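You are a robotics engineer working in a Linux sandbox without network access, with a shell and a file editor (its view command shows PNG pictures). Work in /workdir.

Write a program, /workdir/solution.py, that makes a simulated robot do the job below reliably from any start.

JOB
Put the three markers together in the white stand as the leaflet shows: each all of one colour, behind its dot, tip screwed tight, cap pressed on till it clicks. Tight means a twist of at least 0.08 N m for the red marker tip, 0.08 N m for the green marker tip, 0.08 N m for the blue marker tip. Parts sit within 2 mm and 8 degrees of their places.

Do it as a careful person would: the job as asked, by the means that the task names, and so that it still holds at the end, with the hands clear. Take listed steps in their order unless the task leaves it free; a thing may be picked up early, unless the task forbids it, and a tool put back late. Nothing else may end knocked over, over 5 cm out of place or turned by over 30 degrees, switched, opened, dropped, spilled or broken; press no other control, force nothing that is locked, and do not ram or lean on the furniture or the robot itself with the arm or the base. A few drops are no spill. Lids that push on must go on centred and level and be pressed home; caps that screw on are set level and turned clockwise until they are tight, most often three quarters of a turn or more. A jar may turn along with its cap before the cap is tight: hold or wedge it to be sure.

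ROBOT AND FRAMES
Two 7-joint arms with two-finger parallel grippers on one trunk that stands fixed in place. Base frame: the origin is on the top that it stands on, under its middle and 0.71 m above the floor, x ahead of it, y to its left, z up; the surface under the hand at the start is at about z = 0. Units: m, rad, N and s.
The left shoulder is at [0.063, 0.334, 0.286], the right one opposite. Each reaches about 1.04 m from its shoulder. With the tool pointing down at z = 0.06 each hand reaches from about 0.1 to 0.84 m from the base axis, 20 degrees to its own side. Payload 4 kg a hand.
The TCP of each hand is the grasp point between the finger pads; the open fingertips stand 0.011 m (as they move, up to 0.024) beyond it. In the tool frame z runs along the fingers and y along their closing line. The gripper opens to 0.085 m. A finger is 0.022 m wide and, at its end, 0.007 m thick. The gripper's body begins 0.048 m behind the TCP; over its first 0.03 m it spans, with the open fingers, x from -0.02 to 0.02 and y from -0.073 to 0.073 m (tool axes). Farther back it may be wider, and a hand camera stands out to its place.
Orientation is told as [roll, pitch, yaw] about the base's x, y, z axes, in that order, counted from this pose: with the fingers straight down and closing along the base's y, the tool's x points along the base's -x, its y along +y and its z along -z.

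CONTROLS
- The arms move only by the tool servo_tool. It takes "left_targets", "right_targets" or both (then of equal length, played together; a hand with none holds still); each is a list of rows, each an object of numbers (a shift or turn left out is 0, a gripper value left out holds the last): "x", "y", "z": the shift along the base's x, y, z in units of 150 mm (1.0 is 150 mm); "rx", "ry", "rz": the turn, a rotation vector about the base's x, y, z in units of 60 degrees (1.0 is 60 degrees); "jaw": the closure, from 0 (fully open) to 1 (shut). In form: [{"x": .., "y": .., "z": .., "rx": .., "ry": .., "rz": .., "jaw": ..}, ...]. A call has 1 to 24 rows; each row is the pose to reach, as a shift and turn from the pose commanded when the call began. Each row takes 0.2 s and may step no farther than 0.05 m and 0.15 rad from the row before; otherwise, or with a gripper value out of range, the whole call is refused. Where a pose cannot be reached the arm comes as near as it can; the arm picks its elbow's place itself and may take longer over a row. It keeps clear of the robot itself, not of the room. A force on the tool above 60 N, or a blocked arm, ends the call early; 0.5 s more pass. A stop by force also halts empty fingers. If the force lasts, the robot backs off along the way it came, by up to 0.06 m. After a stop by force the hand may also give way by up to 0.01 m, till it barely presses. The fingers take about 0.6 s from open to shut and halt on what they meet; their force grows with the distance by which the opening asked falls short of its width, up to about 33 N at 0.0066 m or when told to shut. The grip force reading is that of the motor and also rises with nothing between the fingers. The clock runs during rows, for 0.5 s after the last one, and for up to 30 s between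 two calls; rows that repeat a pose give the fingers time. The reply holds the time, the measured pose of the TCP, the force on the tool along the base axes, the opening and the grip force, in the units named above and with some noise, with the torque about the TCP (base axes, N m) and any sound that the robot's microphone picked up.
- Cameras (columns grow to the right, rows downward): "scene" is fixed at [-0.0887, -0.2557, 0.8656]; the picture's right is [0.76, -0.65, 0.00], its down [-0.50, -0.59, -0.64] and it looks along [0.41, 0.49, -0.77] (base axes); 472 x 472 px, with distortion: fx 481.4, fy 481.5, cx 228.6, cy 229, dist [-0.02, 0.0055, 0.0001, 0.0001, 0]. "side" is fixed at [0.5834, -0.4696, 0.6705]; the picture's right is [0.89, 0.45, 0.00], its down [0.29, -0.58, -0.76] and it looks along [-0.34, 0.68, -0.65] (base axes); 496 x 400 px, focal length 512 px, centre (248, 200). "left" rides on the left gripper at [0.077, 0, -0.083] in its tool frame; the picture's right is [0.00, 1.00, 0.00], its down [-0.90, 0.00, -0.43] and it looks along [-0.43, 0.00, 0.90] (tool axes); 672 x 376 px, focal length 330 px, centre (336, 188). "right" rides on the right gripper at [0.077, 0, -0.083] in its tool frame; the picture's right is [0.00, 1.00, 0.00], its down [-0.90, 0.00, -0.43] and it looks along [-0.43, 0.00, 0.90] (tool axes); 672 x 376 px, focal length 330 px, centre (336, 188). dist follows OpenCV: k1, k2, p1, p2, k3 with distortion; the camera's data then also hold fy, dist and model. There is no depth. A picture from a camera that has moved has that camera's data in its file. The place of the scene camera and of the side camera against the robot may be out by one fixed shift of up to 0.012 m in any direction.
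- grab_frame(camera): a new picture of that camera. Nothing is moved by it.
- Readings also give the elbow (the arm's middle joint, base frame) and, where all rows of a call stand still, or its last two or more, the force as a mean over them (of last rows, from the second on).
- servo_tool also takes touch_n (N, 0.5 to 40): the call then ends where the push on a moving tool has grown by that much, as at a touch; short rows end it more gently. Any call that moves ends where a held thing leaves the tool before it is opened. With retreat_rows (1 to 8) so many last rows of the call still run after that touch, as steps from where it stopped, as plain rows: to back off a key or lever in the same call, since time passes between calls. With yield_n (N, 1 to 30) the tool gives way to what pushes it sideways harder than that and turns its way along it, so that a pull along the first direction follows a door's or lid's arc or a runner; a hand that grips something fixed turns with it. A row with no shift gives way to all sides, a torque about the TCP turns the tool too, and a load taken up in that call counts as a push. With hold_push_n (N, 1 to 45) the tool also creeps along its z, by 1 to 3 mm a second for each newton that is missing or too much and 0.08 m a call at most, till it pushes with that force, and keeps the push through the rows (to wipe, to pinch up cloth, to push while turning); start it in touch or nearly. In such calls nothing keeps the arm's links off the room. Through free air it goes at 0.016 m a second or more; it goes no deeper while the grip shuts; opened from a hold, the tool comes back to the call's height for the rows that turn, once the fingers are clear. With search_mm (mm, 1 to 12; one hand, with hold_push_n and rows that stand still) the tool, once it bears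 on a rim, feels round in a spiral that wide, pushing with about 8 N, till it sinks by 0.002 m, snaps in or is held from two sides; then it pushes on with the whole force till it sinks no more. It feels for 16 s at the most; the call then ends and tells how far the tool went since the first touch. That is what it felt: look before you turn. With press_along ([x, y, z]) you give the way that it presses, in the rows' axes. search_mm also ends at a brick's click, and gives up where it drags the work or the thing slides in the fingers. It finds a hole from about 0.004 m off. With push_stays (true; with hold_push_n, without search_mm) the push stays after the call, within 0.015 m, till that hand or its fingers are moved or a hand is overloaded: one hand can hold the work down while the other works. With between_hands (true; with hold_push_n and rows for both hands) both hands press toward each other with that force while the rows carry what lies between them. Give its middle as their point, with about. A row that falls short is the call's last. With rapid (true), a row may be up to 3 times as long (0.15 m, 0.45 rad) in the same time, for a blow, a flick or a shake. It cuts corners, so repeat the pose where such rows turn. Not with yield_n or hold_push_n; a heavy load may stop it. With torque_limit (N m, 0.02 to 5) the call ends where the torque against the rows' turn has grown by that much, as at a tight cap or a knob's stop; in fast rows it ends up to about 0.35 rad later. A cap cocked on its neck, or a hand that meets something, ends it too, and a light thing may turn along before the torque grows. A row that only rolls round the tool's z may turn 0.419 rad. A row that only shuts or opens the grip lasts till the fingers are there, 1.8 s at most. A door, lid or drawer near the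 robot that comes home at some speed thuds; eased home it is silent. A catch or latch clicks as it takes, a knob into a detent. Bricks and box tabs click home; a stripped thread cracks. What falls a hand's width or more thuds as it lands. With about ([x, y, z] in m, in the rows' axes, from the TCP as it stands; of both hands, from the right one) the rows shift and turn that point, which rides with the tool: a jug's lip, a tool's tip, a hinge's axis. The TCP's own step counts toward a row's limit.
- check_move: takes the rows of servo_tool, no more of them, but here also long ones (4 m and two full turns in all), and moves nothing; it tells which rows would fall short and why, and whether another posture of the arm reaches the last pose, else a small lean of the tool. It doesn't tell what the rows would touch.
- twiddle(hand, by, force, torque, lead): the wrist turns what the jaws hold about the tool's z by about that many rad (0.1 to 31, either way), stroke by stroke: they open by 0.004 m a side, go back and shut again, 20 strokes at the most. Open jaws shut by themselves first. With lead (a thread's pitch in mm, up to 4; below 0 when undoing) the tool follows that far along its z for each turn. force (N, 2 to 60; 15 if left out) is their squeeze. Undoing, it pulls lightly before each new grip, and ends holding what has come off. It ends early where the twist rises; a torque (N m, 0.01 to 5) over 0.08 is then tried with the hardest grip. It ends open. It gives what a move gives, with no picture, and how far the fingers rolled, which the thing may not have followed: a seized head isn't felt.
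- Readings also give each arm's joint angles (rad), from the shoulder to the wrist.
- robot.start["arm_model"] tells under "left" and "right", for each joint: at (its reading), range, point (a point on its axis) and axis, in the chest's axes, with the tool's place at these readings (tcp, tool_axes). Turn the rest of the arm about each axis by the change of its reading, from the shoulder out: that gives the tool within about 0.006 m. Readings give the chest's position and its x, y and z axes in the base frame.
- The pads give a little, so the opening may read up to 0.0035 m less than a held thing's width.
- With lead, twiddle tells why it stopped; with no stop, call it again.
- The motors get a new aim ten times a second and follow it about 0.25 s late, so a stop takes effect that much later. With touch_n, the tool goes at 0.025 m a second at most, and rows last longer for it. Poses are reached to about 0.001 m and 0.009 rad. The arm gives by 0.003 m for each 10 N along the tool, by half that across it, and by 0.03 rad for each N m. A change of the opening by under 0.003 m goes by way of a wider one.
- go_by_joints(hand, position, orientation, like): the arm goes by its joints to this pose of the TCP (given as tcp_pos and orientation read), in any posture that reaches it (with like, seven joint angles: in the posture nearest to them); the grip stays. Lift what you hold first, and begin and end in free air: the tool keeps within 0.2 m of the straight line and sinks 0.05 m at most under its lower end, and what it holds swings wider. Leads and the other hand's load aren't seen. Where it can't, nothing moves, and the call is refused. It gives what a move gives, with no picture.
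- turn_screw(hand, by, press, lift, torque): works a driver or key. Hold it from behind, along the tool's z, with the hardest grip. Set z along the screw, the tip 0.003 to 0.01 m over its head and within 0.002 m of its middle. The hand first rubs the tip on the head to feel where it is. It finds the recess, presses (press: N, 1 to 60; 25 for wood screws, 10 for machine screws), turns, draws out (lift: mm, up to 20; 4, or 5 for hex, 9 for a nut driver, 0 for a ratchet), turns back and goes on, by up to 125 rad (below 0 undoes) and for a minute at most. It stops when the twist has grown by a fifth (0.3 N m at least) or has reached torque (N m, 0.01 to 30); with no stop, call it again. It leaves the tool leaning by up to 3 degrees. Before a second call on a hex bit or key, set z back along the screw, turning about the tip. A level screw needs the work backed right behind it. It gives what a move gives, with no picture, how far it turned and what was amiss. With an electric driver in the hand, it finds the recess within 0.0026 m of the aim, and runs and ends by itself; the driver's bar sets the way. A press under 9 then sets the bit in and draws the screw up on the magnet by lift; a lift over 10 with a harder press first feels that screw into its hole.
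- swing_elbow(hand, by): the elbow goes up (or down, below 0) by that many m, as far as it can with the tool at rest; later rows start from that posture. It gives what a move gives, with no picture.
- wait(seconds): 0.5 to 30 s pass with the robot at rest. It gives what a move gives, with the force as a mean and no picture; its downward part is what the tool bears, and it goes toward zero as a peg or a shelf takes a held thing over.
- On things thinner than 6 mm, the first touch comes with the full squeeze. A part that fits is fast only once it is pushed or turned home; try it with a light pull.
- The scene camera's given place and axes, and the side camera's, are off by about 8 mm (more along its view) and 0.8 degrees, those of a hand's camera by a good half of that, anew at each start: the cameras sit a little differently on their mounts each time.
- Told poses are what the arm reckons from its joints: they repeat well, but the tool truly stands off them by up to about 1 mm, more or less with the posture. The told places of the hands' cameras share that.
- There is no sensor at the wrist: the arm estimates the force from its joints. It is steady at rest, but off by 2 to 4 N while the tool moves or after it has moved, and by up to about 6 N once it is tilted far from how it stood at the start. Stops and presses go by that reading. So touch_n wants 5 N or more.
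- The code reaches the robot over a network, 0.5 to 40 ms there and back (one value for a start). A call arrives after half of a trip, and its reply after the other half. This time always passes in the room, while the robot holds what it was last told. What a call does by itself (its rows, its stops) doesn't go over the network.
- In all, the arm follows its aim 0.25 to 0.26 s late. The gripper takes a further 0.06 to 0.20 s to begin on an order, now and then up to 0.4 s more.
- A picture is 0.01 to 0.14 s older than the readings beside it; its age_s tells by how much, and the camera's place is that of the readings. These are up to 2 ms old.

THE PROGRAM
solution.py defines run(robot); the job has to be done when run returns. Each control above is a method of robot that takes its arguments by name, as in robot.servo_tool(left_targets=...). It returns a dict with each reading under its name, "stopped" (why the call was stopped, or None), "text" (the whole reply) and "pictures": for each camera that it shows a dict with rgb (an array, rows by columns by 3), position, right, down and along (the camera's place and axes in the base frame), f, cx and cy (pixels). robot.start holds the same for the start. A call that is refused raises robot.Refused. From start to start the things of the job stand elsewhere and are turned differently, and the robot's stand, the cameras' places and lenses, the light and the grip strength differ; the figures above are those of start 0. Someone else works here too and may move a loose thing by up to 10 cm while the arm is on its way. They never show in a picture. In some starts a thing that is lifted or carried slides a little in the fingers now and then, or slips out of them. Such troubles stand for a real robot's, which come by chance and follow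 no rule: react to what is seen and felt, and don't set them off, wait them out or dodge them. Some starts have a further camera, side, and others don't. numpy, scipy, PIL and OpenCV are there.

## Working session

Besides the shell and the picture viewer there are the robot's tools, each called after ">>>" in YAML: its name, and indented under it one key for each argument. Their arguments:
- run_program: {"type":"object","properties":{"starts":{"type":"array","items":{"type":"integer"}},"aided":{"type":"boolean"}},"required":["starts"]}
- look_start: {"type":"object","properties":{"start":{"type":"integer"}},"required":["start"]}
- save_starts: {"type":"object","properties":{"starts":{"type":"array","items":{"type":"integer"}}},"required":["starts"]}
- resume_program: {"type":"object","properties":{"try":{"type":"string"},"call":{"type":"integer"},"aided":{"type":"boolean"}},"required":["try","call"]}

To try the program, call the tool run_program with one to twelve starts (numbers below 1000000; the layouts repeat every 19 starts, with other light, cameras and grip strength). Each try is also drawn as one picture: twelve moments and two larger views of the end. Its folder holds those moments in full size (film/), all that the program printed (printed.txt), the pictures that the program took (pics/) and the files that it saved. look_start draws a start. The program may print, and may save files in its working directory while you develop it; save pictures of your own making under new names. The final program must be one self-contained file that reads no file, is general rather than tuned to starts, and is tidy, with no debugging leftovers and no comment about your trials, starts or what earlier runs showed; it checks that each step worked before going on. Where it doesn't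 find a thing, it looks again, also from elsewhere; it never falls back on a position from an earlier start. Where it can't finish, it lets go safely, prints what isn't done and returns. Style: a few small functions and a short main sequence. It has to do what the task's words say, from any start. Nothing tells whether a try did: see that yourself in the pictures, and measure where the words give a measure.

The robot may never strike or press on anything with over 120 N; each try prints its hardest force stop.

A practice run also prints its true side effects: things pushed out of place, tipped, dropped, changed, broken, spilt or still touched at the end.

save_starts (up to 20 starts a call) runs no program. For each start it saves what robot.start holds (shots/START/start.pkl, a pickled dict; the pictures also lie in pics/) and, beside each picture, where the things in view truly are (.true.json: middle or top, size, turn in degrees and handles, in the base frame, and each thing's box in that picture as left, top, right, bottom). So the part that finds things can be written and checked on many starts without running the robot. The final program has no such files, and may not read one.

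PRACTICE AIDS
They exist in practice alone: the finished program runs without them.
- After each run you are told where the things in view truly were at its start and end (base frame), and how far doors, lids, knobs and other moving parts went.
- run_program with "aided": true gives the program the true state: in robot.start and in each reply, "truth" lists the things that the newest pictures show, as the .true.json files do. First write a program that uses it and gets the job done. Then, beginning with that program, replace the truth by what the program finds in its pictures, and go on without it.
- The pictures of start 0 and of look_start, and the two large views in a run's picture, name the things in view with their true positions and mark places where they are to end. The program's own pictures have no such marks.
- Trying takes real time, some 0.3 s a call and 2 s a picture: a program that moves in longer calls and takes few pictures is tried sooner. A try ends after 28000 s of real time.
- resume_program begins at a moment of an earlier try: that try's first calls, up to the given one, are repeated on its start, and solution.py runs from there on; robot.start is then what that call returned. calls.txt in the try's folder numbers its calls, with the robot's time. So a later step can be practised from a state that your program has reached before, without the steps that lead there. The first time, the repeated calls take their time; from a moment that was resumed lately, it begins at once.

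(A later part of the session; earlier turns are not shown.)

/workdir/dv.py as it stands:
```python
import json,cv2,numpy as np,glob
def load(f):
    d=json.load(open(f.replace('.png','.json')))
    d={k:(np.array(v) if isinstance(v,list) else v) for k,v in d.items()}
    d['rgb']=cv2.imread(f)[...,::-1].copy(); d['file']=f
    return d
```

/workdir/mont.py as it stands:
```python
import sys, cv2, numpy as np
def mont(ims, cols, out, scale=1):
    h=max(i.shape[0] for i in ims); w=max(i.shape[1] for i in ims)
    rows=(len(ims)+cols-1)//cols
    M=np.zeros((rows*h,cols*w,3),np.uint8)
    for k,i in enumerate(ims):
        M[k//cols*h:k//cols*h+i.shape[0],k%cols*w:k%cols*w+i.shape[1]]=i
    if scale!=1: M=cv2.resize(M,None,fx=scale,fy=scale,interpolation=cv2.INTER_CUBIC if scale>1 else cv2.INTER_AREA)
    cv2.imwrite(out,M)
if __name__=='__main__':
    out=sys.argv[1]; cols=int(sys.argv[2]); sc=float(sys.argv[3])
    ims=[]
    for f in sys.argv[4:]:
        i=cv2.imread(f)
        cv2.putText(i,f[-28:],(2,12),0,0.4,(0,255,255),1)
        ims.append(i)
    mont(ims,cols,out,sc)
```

```bash
cd /workdir; cat src/p_plan.py src/s_skills.py src/w_main.py
```

```text
# ---------------------------------------------------------------- choosing a hand, a grip and a goal

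GRIP_HEIGHT = {"barrel": 0.085, "cartridge": 0.095, "tip": 0.0285, "cap": 0.036}
STRAIGHT_UP_TO = {"barrel": 0.088, "cartridge": 0.087, "tip": 0.0155, "cap": 0.038}
YAWS = np.arange(24) * 15 * DEG
DETOUR_COST = 8


@dataclass
class Plan:
    cost: float
    hand: Hand
    part: Thing
    grip: np.ndarray  # the tool's pose in the part's frame
    goal: np.ndarray  # the part's pose in the frame of its seat if the plan is final, else in the base frame
    final: bool

    def goal_pose(self, scene):
        return scene.seat(self.part) @ self.goal if self.final else self.goal


def opening_for(part):
    return 2 * RADIUS[part.kind] + 0.009


def top_grip(part):
    return frame(UP * GRIP_HEIGHT[part.kind]) @ FINGERS_DOWN


def ranked_plans(scene, part, spins, grips, goals, costs, final):
    """The best plans for each hand, out of all pairs of a grip (with its spin about the part) and a goal."""
    origin = scene.seat(part) if final else np.eye(4)
    picks, puts = part.pose @ spins @ grips, origin @ goals @ grips[:, None]
    hands = [hand for hand in scene.hands if hand.load] or scene.hands
    totals = []
    for hand in hands:
        rolls = hand.roll(picks)[:, None]
        turning = 0.25 * np.abs(hand.roll(puts) - rolls) + 0.1 * np.abs(rolls - hand.roll(hand.pose))
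        totals.append(costs + (not hand.load) * hand.strain(picks)[:, None] + hand.strain(puts) + turning + hand.parked)
    worth = np.min(totals, axis=0) < UNWORKABLE
    crowding = np.zeros(worth.shape)
    crowding[worth] = scene.crowding(puts[worth], hand_skin(opening_for(part)), part, *scene.marker(part.colour) * final)
    plans = []
    for hand, total in zip(hands, totals + crowding + np.random.uniform(0, 0.5 * part.tries + 0.01, worth.shape)):
        for grip in np.argsort(total.min(1))[:5]:
            plans += [Plan(total[grip, goal], hand, part, spins[grip] @ grips[grip], goals[goal] @ inverse(spins[grip]), final)
                      for goal in np.argsort(total[grip])[[0, 3]] if total[grip, goal] < UNWORKABLE]
    return plans


def top_grip_costs(scene, part):
    return scene.crowding(part.pose @ spun(YAWS) @ top_grip(part), hand_skin(opening_for(part)), part)


def final_plans(scene, part):
    """Plans that take an upright part to its seat, with the camera and a barrel's label toward the dots."""
    costs = top_grip_costs(scene, part)[:, None] + 0.75 * (1 - np.cos(YAWS))
    if part.kind == "barrel":
        twist = np.subtract.outer(np.arange(24), np.arange(24))
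        costs += 3 * (twist != 0) + UNWORKABLE * (twist % 6 != 0)
    return ranked_plans(scene, part, spun(YAWS), np.tile(top_grip(part), (24, 1, 1)), spun(YAWS), costs, True)


def side_grips(scene, part):
    """The best grip for each spin about a part and each pitch against its axis: spins, grips and costs."""
    ways = box(np.r_[-150:-29:15, 30:151:15] * DEG, np.arange(0, part.size, 0.006), np.arange(0.010, 0.036, 0.003))
    grips = np.array([frame(UP * height, (0, pitch, 0)) @ FINGERS_DOWN @ frame(-UP * back) for pitch, height, back in ways])
    line = box([0], [0], np.arange(MM, STRAIGHT_UP_TO[part.kind], MM))
    if part.kind == "barrel":
        line = np.vstack([box((-0.008, 0.008), [0], np.arange(0.003, 0.018, MM)), line])
    x, _, z = np.moveaxis(placed(inverse(grips), line), -1, 0)
    bite = (np.abs(x) < 0.010) * (z > -0.012) * ramp(z, 0.023, 0.017)
    sound = (bite.sum(1) > 4) & ~((np.abs(x) < 0.035) & (z < -0.035)).any(1)
    on_foot = (part.kind == "barrel") & (bite[:, line[:, 2] < 0.021].sum(1) > 0)
    skin = hand_skin(opening_for(part))
    can_stand = (placed(grips, skin)[..., 2].min(1) > 0.003) & (np.abs(ways[:, 0]) < 61 * DEG)
    weakness = 25 / np.maximum(bite.sum(1), 1) + 20 * np.abs(ways[:, 1] - part.size / 2)
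    level = np.arctan2(part.pose[2, 1], part.pose[2, 0])
    rolls = np.arange(-165, 181, 15) if abs(part.pose[2, 2]) > 0.7 else (0, 180, -20, 20, 160, -160, -40, 40, 140, -140)
    best = []
    for roll, spin in zip(rolls, spun(level + np.array(rolls) * DEG)):
        picks = part.pose @ spin @ grips
        usable = sound & ~(on_foot & (roll % 180 != 0)) & (picks[:, 2, 2] < -0.45) & (picks[:, 2, 3] > 0.015)
        costs = np.full(len(grips), 2.0 * UNWORKABLE)
        costs[usable] = scene.crowding(picks[usable], skin, part) + weakness[usable] + 3 * abs(np.sin(roll * DEG))
        for pitch in np.unique(ways[:, 0]):
            number = np.argmin(costs + DETOUR_COST * ~can_stand + UNWORKABLE * 9 * (ways[:, 0] != pitch))
            strain = min(hand.strain(picks[number]) for hand in scene.hands)
            best.append((costs[number] + strain + DETOUR_COST * ~can_stand[number], spin, grips[number], costs[number]))
    return map(np.array, zip(*[entry[1:] for entry in sorted(best, key=lambda entry: entry[0])[:16]]))


def free_goals(scene, part):
    """Poses for a part, upright or lying, on bare table near it, and their costs."""
    taken = (np.nan_to_num(scene.clutter, nan=1) > 0.3) | (scene.obstacles(0.015, part) > 0)
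    room = cv2.distanceTransform(np.uint8(~taken), cv2.DIST_L2, 5) * CELL
    spots = box(np.arange(0.16, 0.56, 0.035), np.arange(-0.45, 0.46, 0.035), [0])
    spots = spots[np.min([length(spots[:, :2] - hand.shoulder[:2]) for hand in scene.hands], axis=0) > 0.27]
    rooms = room[cells_of(spots)]
    costs = 3 * length(spots - part.middle * (1, 1, 0)) + 0.06 / (rooms + MM) + UNWORKABLE * (rooms < 0.025)
    goals = []
    for number, yaw in itertools.product(np.argsort(costs)[:24], YAWS[::2]):
        goals.append((frame(spots[number], UP * yaw), costs[number] + DETOUR_COST))
        cost = costs[number] + 2 * DETOUR_COST + UNWORKABLE * (rooms[number] < part.size / 2 + 0.012)
        goals += [(lying_pose(part, spots[number], yaw) @ spin, cost) for spin in spun((0, np.pi))]
    return map(np.array, zip(*goals))


def aside_plans(scene, part):
    """Plans that set a part down in the clear, upright if that can be done."""
    holder = next((hand for hand in scene.hands if hand.load is part), None)
    if holder:
        grip = inverse(holder.load_in_tool)
        spins = spun([np.arctan2(-grip[0, 1], grip[1, 1])])
        grips, costs = inverse(spins) @ grip, np.zeros(1)
    else:
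        spins, grips, costs = side_grips(scene, part)
        if is_upright(part.pose):
            spins, grips = np.r_[spins, spun(YAWS)], np.r_[grips, np.tile(top_grip(part), (24, 1, 1))]
            costs = np.r_[costs, top_grip_costs(scene, part)]
    goals, goal_costs = free_goals(scene, part)
    return ranked_plans(scene, part, spins, grips, goals, costs[:, None] + goal_costs, False)


def best_plan(scene, parts, final=True):
    """The cheapest plan for any of the parts that the arm says it can follow."""
    plans = [plan for part in parts if final and is_upright(part.pose) for plan in final_plans(scene, part)]
    if min((plan.cost for plan in plans), default=UNWORKABLE) > 2 * DETOUR_COST:
        plans += [plan for part in parts for plan in aside_plans(scene, part)]
    for plan in sorted(plans, key=lambda plan: plan.cost)[:30]:
        scene.call(plan.hand)
        pick, put = plan.part.pose @ plan.grip, plan.goal_pose(scene) @ plan.grip
        over_pick, over_put = raised(pick, 0.2), raised(shifted(put, UP * 0.12), 0.2)
        fetching = [] if plan.hand.load else [over_pick, pick]
        if plan.hand.can_follow(raised(plan.hand.pose, 0.2), *fetching, over_pick, over_put, put):
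            return plan
    for part in parts:
        part.tries += 1
    raise Trouble(f"no way was found to move the {parts[0]}")


# ---------------------------------------------------------------- handling one part

# Above the goal: where a part may first touch, where the hand aims, and up to where it counts as in.
DEPTHS = {"barrel": (0.018, -0.002, 0.009), "cartridge": (0.077, 0.008, 0.03), "tip": (0.021, 0.001, 0.008),
          "cap": (0.034, -0.008, 0.008), "table": (BOARD_TOP, -0.0015, 0.02)}
THREAD_PITCH = 2
THREAD_DEPTH = 0.005
TIGHT_TORQUE = 0.16


def approach(scene, plan):
    """Looks at the part from just above, and tells whether it lies as the plan has it."""
    hand, part = plan.hand, plan.part
    planned = part.pose @ plan.grip
    travel(scene, hand, shifted(planned, UP * 0.08), opening_for(part))
    views, trial = [hand.look()], part.at(part.pose, part.sunk_to)
    if settle(views, trial, scene.things(part), (4, 4, 0.7, 2, 2, 5)) < 0.35:
        part.lost = True
        return False
    part.pose = straightened(trial.pose, 0.7 * part.size) if tilt_of(trial.pose) < 3 * DEG else trial.pose
    change = inverse(planned) @ part.pose @ plan.grip
    return length(change[:3, 3]) < 0.005 and length(turn_of(change)) < 10 * DEG


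def pick_up(plan):
    hand, part = plan.hand, plan.part
    pick = part.pose @ plan.grip
    hand.go_exactly(shifted(pick, UP * 0.042))
    part.lost = True
    if hand.lower(pick[2, 3])["stopped"] and hand.pose[2, 3] > pick[2, 3] + 0.003:
        raise Trouble(f"the fingers met something at the {part}")
    hand.grip(0)
    if abs(hand.width - 2 * RADIUS[part.kind]) > 0.004:
        raise Trouble(f"the fingers missed the {part}")
    hand.load, hand.load_in_tool = part, inverse(plan.grip)
    part.lost, part.sunk_to = False, -1.0
    hand.move(shifted(hand.pose, UP * 0.03), step=0.015)


def check_hold(hand):
    if hand.width < RADIUS[hand.load.kind]:
        raise Trouble(f"the {hand.load} slipped out of the fingers")


def see_load(scene, hand, views):
    """Finds how the part sits in the fingers; it may have slid or swung."""
    part, others = hand.load, scene.things(hand.load)
    closing, pads = hand.pose[:3, 1], placed(hand.pose, UP * 0.015)
    best, best_score = None, 0.3
    for slide, swing in itertools.product((0, 0.009), (0, -14 * DEG, 14 * DEG)):
        trial = part.at(frame(pads - UP * slide, closing * swing) @ frame(-pads) @ part.pose)
        axes = np.transpose([np.cross(closing, trial.pose[:3, 2]), closing, trial.pose[:3, 2]])
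        fit(views, [trial], (3, 0.7, 5, 0.5, 5, 10 if part.kind == "barrel" else 0.1), others, axes, (14, 8, 5, 3, 2, 2))
        score = likeness(views, trial, others)[0]
        if score > best_score + 0.03:
            best, best_score = trial, score
        if best_score > 0.65:
            break
    if not best:
        raise Trouble(f"the {part} does not show in the fingers")
    part.pose, hand.load_in_tool = best.pose, inverse(hand.pose) @ best.pose


def see_seat(scene, part, views):
    """Finds the stand, and the marker that the part goes on, as this hand's camera has them."""
    if not follow_stand(scene, views):
        follow_stand(scene, views_around(scene, scene.stand.pose[:3, 3], (90, 270)))
        return False
    marker = scene.marker(part.colour)
    if marker:
        fit(views, marker, (1.5, 1.5, 0.2, 0.3, 0.3, 0.1), scene.things(*marker), reaches=(5, 3, 2))
    return True


def put(scene, plan):
    """Lowers the held part to its goal by touch and lets go. Returns the reply of the last move down."""
    hand, part = plan.hand, plan.part
    first_touch, aim, slack = DEPTHS[part.kind if plan.final else "table"]
    for _ in range(4):
        travel(scene, hand, shifted(plan.goal_pose(scene) @ inverse(hand.load_in_tool), UP * (first_touch + 0.07)))
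        views = [hand.look()]
        check_hold(hand)
        see_load(scene, hand, views)
        if plan.final and not see_seat(scene, part, views):
            continue
        goal = plan.goal_pose(scene)
        tool = goal @ inverse(hand.load_in_tool)
        hand.go_exactly(shifted(tool, UP * (first_touch + 0.005)))
        reply = hand.lower(tool[2, 3] + aim, 12 if plan.final and part.kind == "cap" else 8)
        check_hold(hand)
        if hand.pose[2, 3] < tool[2, 3] + slack:
            hand.load, part.pose = None, shifted(goal, UP * (not plan.final) * max(0, hand.pose[2, 3] - tool[2, 3]))
            hand.grip(opening_for(part))
            return reply
        hand.rise(tool[2, 3] + first_touch + 0.02)
    raise Trouble(f"the {part} did not go in")


def tighten(scene, hand, tip):
    """Screws on the tip that the open fingers stand around."""
    axis = scene.seat(tip)[:3, 3]
    hand.go_exactly(tool_pose(axis + UP * (GRIP_HEIGHT["tip"] + THREAD_DEPTH), tool_yaw(hand.pose)))
    for _ in range(4):
        reply = hand.use("twiddle", by=25, force=15, lead=THREAD_PITCH, torque=TIGHT_TORQUE)
        if "torque" in (reply["stopped"] or "") and reply["fingers rolled"] < 0.4:
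            return
    raise Trouble(f"the {tip} did not get tight")


def press_home(scene, hand, cap):
    """Presses on a cap with the shut fingertips."""
    top = scene.seat(cap)[:3, 3] + UP * (cap.size + fingertips(0))
    hand.rise(top[2] + 0.015)
    hand.grip(0)
    hand.go_exactly(tool_pose(top + UP * 0.015, tool_yaw(hand.pose)))
    hand.lower(top[2] - 0.015, 25)


def rests_on_seat(scene, part):
    offset = part.pose[:3, 3] - scene.seat(part)[:3, 3]
    return is_upright(part.pose) and length(offset[:2]) < 0.005 and -0.004 < offset[2] < DEPTHS[part.kind][2] + 0.002


def fasten(scene, hand, part, clicked=False):
    """Finishes a part that rests on its seat, with the hand at it, and takes the hand away."""
    if part.kind == "tip":
        tighten(scene, hand, part)
    elif part.kind == "cap" and not clicked:
        press_home(scene, hand, part)
    part.pose = shifted(straightened(part.pose), scene.seat(part)[:3, 3] - part.pose[:3, 3])
    part.done, part.sunk_to = True, SUNK_TO[part.kind]


def work_on(scene, parts, final=True):
    """Takes one of the parts a step further: finds it, sets it in the clear, or puts it in place."""
    for part in parts:
        if part.lost:
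            return find_again(scene, part)
        if final and rests_on_seat(scene, part):
            hand, part.tries = scene.nearest_hand(part.middle), part.tries + 1
            if part.kind in ("tip", "cap"):
                travel(scene, hand, hand.rolled_at(part.pose[:3, 3] + UP * 0.08, 180), opening_for(part))
            return fasten(scene, hand, part)
    plan = best_plan(scene, parts, final)
    plan.part.tries += 1
    if approach(scene, plan):
        pick_up(plan)
        reply = put(scene, plan)
        if plan.final:
            fasten(scene, plan.hand, plan.part, clicked="snap" in reply["text"])
        plan.hand.rise(plan.hand.pose[2, 3] + 0.05)


def recover(scene):
    """After trouble: sets down what a hand still holds, and takes the hand up."""
    for hand in scene.hands:
        if not hand.parked:
            hand.note(hand.robot.wait(seconds=0.5))
            part = hand.load
            if part and hand.width > RADIUS[part.kind]:
                hand.rise(hand.pose[2, 3] + 0.02)
                put(scene, best_plan(scene, [part], final=False))
            elif part:
                hand.load, part.lost = None, True
            hand.grip(max(hand.width, 0.035))
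            hand.rise(0.2)


def inspect(scene):
    """Looks at the markers from two sides, and takes back each last part that does not sit right."""
    views = views_around(scene, scene.stand.pose[:3, 3], (90, 270))
    follow_stand(scene, views)
    for colour in COLOURS:
        for part in scene.marker(colour)[::-1]:
            seen = seen_at_seat(scene, views, part)
            offset = part.pose[:3, 3] - scene.seat(part)[:3, 3]
            part.done = seen and length(offset[:2]) < 0.004 and abs(offset[2]) < 0.0025 and tilt_of(part.pose) < 6 * DEG
            if seen:
                break
    notice_changes(scene, views)


# ---------------------------------------------------------------- the job

def attempt(scene, action, *arguments):
    """Does one thing; if it goes wrong, says so and makes the hands safe."""
    errors = (Trouble, scene.hands[0].robot.Refused)
    for step in (lambda: action(scene, *arguments), lambda: recover(scene), lambda: recover(scene)):
        try:
            return step()
        except errors as trouble:
            print(trouble)
    raise Trouble("the hands could not get clear")


def fallen_parts(scene):
    return [part for part in scene.parts if part.tries < MOST_TRIES and (part.lost or not is_upright(part.pose))]


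def due_parts(scene):
    """The parts that the leaflet's earliest open step still needs."""
    due = [part for part in scene.parts if scene.is_due(part)]
    return [part for part in due if part.kind == due[0].kind]


def assemble(scene):
    survey(scene)
    while parts := fallen_parts(scene):
        attempt(scene, work_on, parts, False)
    while parts := due_parts(scene):
        attempt(scene, work_on, parts)
        if not set(parts) & set(due_parts(scene)):
            attempt(scene, inspect)


def withdraw(scene):
    """Sets down whatever is still held, and parks both hands."""
    for hand in scene.hands:
        if hand.load:
            hand.lower(0.02)
            hand.load = None
            hand.grip(hand.width + 0.01)
        hand.park()


def run(robot):
    scene = Scene(robot)
    for stage in (assemble, withdraw):
        try:
            stage(scene)
        except (Trouble, robot.Refused) as trouble:
            print(trouble)
    missing = [str(part) for part in scene.parts if not part.done]
    print("Not done: " + ", ".join(missing) if missing else "All three markers are put together.")
```

```bash
cd /workdir; cat src/dev.py lab.py tmp/p1.py
```

```text
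# DEV
import pickle, time
_meta=[]; _truth={}
_NAMES={'barrel':'marker barrel','cartridge':'ink cartridge','tip':'marker tip','cap':'marker cap'}
np.set_printoptions(precision=4,suppress=True,linewidth=200)
def dlog(*a):
    with open('log.txt','a') as f: print(*a,file=f)
def _cmp(th):
    if th.pose is None: return f'{th}: none'
    t=_truth.get('marker stand' if th.kind=='stand' else f'{th.colour} {_NAMES[th.kind]}')
    mid=placed(th.pose,(-0.0065,0,-0.013)) if th.kind=='stand' else th.middle
    s=f'{th}: at {np.round(mid*1000,1)} tilt {tilt_of(th.pose)/DEG:.1f} yaw {np.arctan2(th.pose[1,0],th.pose[0,0])/DEG:.0f}'+(' LOST' if th.lost else '')
    if t: s+=f" | err {np.round((mid-t['centre'])*1000,1)} true tilt {t['tilt']} yaw {wrapped((t['yaw']+90)*DEG)/DEG:.0f}"+('' if t in _truth.get('_now',[]) else ' (old)')
    return s
def dev_wrap(robot):
    for name in ('servo_tool','twiddle','swing_elbow','go_by_joints','check_move'):
        def make(name,f):
            def g(**kw):
                h=kw.get('hand') or ('left' if 'left_targets' in kw else 'right')
                try: r=f(**kw)
                except Exception as e:
                    dlog('      . REFUSED',name,h,e); raise
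                extra=[l[:230].replace('the force on the tool changed by as much as was asked; the commanded pose now lies on the row\'s line, as far along as the tool got','TOUCH') for l in r['text'].split('\n') if not l.startswith(('left_','right_','chest','time_s','right joints','left joints'))]
                opts={k:v for k,v in kw.items() if not k.endswith('targets') and k!='hand'}
                if name=='check_move': dlog('      . check',h,extra)
                else: dlog('      .',name.replace('servo_tool','mv'),h[0],r['time_s'],r[h+'_tcp_pos'],[round(a/DEG) for a in r[h+'_orientation']],'F',r[h+'_wrist_force'],'w',r[h+'_grip_width'],'j',*[round(j,1) for j in r[h+'_joint angles']],'ez',round(r[h+'_elbow'][2],2),opts or '',extra or '')
                return r
            return g
        setattr(robot,name,make(name,getattr(robot,name)))
    grab=robot.grab_frame
    def grab_frame(**kw):
        r=grab(**kw); _truth.update({t['name']:t for t in r.get('truth',[])}); _truth['_now']=r.get('truth',[]); return r
    robot.grab_frame=grab_frame
    init=View.__init__
    def view_init(self,hand,picture):
        init(self,hand,picture); self.number=len(_meta)
        _meta.append(dict({k:v for k,v in picture.items() if k!='rgb'},side=hand.side,pose=hand.pose,width=hand.width,mount=hand.mount_error,truth=_truth.get('_now',[]),
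            things=[(t.kind,t.colour,t.pose,t.sunk_to,t.lost,t.done) for t in ([_S[0].stand]+_S[0].parts if _S else [])]))
        pickle.dump(_meta,open('meta.pkl','wb')); dlog('      . view',self.number)
    View.__init__=view_init
_S=[]
def _hook(name,after,before=None):
    f=globals()[name]
    def g(*a,**k):
        if before: before(*a,**k)
        t=time.process_time()
        try: r=f(*a,**k)
        except Trouble as e:
            dlog('  !!',name,e); raise
        s=after(r,*a,**k)
        if s is not None: dlog(f'  {name} ({time.process_time()-t:.1f}s)',s)
        return r
    globals()[name]=g
def _lk(scene,views,th):
    s,n=likeness(views,th,scene.things(th)); return f' lk {s:.2f}/{n}'
def _plan(p,scene,*a,**k):
    pick=p.part.pose@p.grip; put=p.goal_pose(scene)@p.grip
    return f"{p.part} try {p.part.tries} cost {p.cost:.1f} {p.hand.side} final={p.final} pick{pick[:3,3]} roll {p.hand.roll(pick)/DEG:.0f} lean {length(tool_lean(pick))/DEG:.0f} gz {p.grip[2,3]:.3f} put{put[:3,3]} roll {p.hand.roll(put)/DEG:.0f} lean {length(tool_lean(put))/DEG:.0f} goaltilt {tilt_of(p.goal)/DEG:.0f}"
def _survey(r,sc):
    pickle.dump((sc.heights,sc.clutter),open('maps.pkl','wb')); return '\n    '+'\n    '.join(map(_cmp,[sc.stand]+sc.parts))
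_last={}
_hook('settle',lambda r,*a,**k:_last.update(settle=r))
_hook('survey',_survey,lambda sc:_S.append(sc))
_hook('best_plan',_plan)
_hook('approach',lambda r,sc,p:f"{r} {_cmp(p.part)} lk {_last['settle']:.2f}")
_hook('see_load',lambda r,sc,h,v:_cmp(h.load)+_lk(sc,v,h.load)+f' in tool {np.round(h.load_in_tool[:3,3]*1000,1)} axis {np.round(h.load_in_tool[:3,2],3)}')
_hook('see_seat',lambda r,sc,p,v:f'{r} '+' ; '.join(_cmp(t)+_lk(sc,v,t) for t in [sc.stand]+sc.marker(p.colour)[:1]))
_hook('seen_at_seat',lambda r,sc,v,p:f'{r} {_cmp(p)}'+_lk(sc,v,p)+f' off {np.round((p.pose[:3,3]-sc.seat(p)[:3,3])*1000,1) if p.pose is not None else 0}')
_hook('find_again',lambda r,sc,p:_cmp(p))
_hook('notice_changes',lambda r,sc,v:str([str(p) for p in sc.parts if p.lost]))
_hook('put',lambda r,sc,p:f'{p.part} released')
_hook('pick_up',lambda r,p:None)
_hook('tighten',lambda r,*a:'ok')
_hook('press_home',lambda r,*a:'ok')
_hook('recover',lambda r,*a:'ok')
_hook('inspect',lambda r,sc:'done: '+str(sum(p.done for p in sc.parts)))
_run=run
def run(robot):
    dev_wrap(robot); _run(robot); print('views',len(_meta),'tries',[p.tries for p in _S[0].parts])
"""offline helpers"""
import pickle,sys,glob,os,time
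import numpy as np
np.set_printoptions(precision=3,suppress=True,linewidth=200)
for _f in sorted(glob.glob('/workdir/src/[a-w]_*.py')): exec(compile(open(_f).read(),_f,'exec'))
from mont import mont
class FakeHand:
    def __init__(s,side='right'): s.mount_error=np.eye(4); s.side=side
def views_of(s,folder='data'):
    D=pickle.load(open(f'/workdir/{folder}/{s}.pkl','rb')); H={}; V=[]; T={}
    for d in D:
        h=H.setdefault(d['side'],FakeHand(d['side']))
        h.pose=d['pose']; h.width=d['width']; v=View(h,d); v.rgb=d['rgb']; v.tag=d['tag']; V.append(v)
        T.update({t['name']:t for t in d['truth']})
    return V,T
def calibrated(s,folder='data'):
    V,T=views_of(s,folder)
    for side in {v.hand.side for v in V}:
        W=[v for v in V if v.hand.side==side]
        e,st=calibrate(W)
        for v in W: v.mount(e)
    return V,T,st
NAMES={'barrel':'marker barrel','cartridge':'ink cartridge','tip':'marker tip','cap':'marker cap'}
def true_things(T):
    out=[]
    for c in COLOURS:
        for k,n in NAMES.items():
            t=T[f'{c} {n}']; th=Thing(k,c); th.tilt=t['tilt']
            th.pose=frame(t['centre'],UP*(t['yaw']+90)*DEG)@frame((0,0,-th.size/2)); out.append(th)
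    return out
def overlay(view,things,scale=4,crop=None,pad=14,others=(),marks=True):
    im=cv2.resize((np.clip(view.image*0.62,0,1)**0.85*255).astype(np.uint8)[...,::-1],None,fx=scale,fy=scale,interpolation=cv2.INTER_CUBIC)
    own=[p for t in things for p in outlines(view,t)]
    E=visible_edges(view,own,[p for t in others for p in outlines(view,t)])
    if len(E) and marks:
        for e in E:
            cv2.circle(im,tuple(np.rint((e[3:5]+0.5)*scale-0.5).astype(int).tolist()),1 if scale>2 else 0,(0,255,255),-1)
    if crop:
        c=(view.pixels(things[0].middle)+0.5)*scale
        im=cv2.getRectSubPix(im,crop,(float(c[0]),float(c[1])))
    return im
from dv import load as load_pic
CAM_IN_TOOL=np.eye(4); CAM_IN_TOOL[:3,:3]=Rotation.from_matrix(np.array([[0,1,0],[-0.9013,0,-0.4332],[-0.4332,0,0.9013]]).T).as_matrix(); CAM_IN_TOOL[:3,3]=(0.077,0,-0.083)
def file_view(f,mount=np.eye(4),width=0.085):
    d=load_pic(f); h=FakeHand(); h.width=width; h.mount_error=mount
    told=frame(d['position'],Rotation.from_matrix(np.transpose([d['right'],d['down'],d['along']])).as_rotvec())
    h.pose=told@inverse(CAM_IN_TOOL); v=View(h,d); v.rgb=d['rgb']; return v
def run_views(folder):
    M=pickle.load(open(folder+'/meta.pkl','rb')); fs=[f for f in sorted(glob.glob(folder+'/pics/*.png'),key=lambda f:int(os.path.basename(f).split('_')[0])) if not os.path.basename(f).startswith('000_')]
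    H={}; V=[]; T={}
    for d,f in zip(M,fs[-len(M):]):
        h=H.setdefault(d['side'],FakeHand(d['side'])); h.pose=d['pose']; h.width=d['width']; h.mount_error=d['mount']
        d=dict(d,rgb=cv2.imread(f)[...,::-1]); v=View(h,d); v.rgb=d['rgb']; v.file=f; v.truth={t['name']:t for t in d['truth']}; V.append(v); T.update(v.truth)
    return V,T
# offline planner test with true places
from lab import *
class FakeRobot:
    class Refused(Exception): pass
    def __init__(s,n): s.start=pickle.load(open(f'/workdir/shots/{n}/start.pkl','rb'))
def describe(p,scene):
    pick=p.part.pose@p.grip; put=p.goal_pose(scene)@p.grip
    return f"{p.part} {p.cost:.1f} {p.hand.side[0]} final={p.final} pick{pick[:3,3]} roll {p.hand.roll(pick)/DEG:.0f} lean {length(tool_lean(pick))/DEG:.0f} grip z {p.grip[2,3]:.3f} put{put[:3,3]} roll {p.hand.roll(put)/DEG:.0f} lean {length(tool_lean(put))/DEG:.0f} goaltilt {tilt_of(p.goal)/DEG:.0f}"
def scene_of(s):
    f=f'tmp/scene{s}.pkl'
    sc=Scene(FakeRobot(s))
    if not os.path.exists(f):
        V,T,st=calibrated(s); sc.stand.pose=st; recognise(sc,V)
        C=clutter_map(V,sc.things())
        pickle.dump((st,[(p.pose,p.sunk_to,p.lost) for p in sc.parts],C,T),open(f,'wb'))
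    st,P,C,T=pickle.load(open(f,'rb')); sc.stand.pose=st; sc.clutter=C
    for p,(a,b,c) in zip(sc.parts,P): p.pose,p.sunk_to,p.lost=a,b,c
    import json
    for g in glob.glob(f'shots/{s}/pics/*.true.json'):
        d=json.load(open(g)); d=d if isinstance(d,list) else d.get('things',d); T.update({t['name']:t for t in d})
    L=T.get('marker leaflet',dict(centre=[st[0,3]+0.345,0.2,0.133],yaw=-90)); Q=placed(inverse(frame(L['centre'],UP*(L['yaw']+90)*DEG)),MAP_POINTS.reshape(-1,3)).reshape(MAP_POINTS.shape)
    if np.cos((L['yaw']+90)*DEG)<0: Q=-Q
    sc.heights=np.float32(np.clip((Q[...,0]+0.0965)*2.05,0,0.275)*(abs(Q[...,1])<0.214))
    if 'phone stand' in T: sc.heights[length(MAP_POINTS[...,:2]-T['phone stand']['centre'][:2])<0.035]=0.07
    for middle, radius in [(np.zeros(3), 0.085)] + [(hand.shoulder, 0.052) for hand in sc.hands]:
        sc.heights[length(MAP_POINTS[..., :2] - middle[:2]) < radius] = 0.3
    return sc
if __name__=='__main__':
  for s in map(int,sys.argv[1:]):
    sc=scene_of(s); print('==',s,[str(p) for p in sc.parts if p.lost])
    while parts:=[p for p in fallen_parts(sc) if not p.lost]:
        t=time.time(); plans=sorted([q for p in parts for q in aside_plans(sc,p)],key=lambda p:p.cost)
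        if not plans: print('NO PLAN',parts[0]); break
        p=plans[0]; print(describe(p,sc),f'{time.time()-t:.1f}s'); p.part.pose=p.goal; p.part.tries+=1; p.part.sunk_to=-1
    out=[]
    while parts:=[p for p in due_parts(sc) if not p.lost]:
        plans=sorted([q for p in parts if is_upright(p.pose) for q in final_plans(sc,p)],key=lambda p:p.cost)
        if not plans: print('NO PLAN',parts[0]); break
        p=plans[0]; out.append(f'{p.part.colour[0]}{p.part.kind[:3]}{p.hand.side[0].upper()} {p.cost:.1f}'+('*' if p.part.kind=='barrel' and length(turn_of(p.goal))>0.1 else ''))
        p.part.pose=p.goal_pose(sc); p.part.done=True
        for h in sc.hands: h.parked=h is not p.hand
    print('  '.join(out))
```

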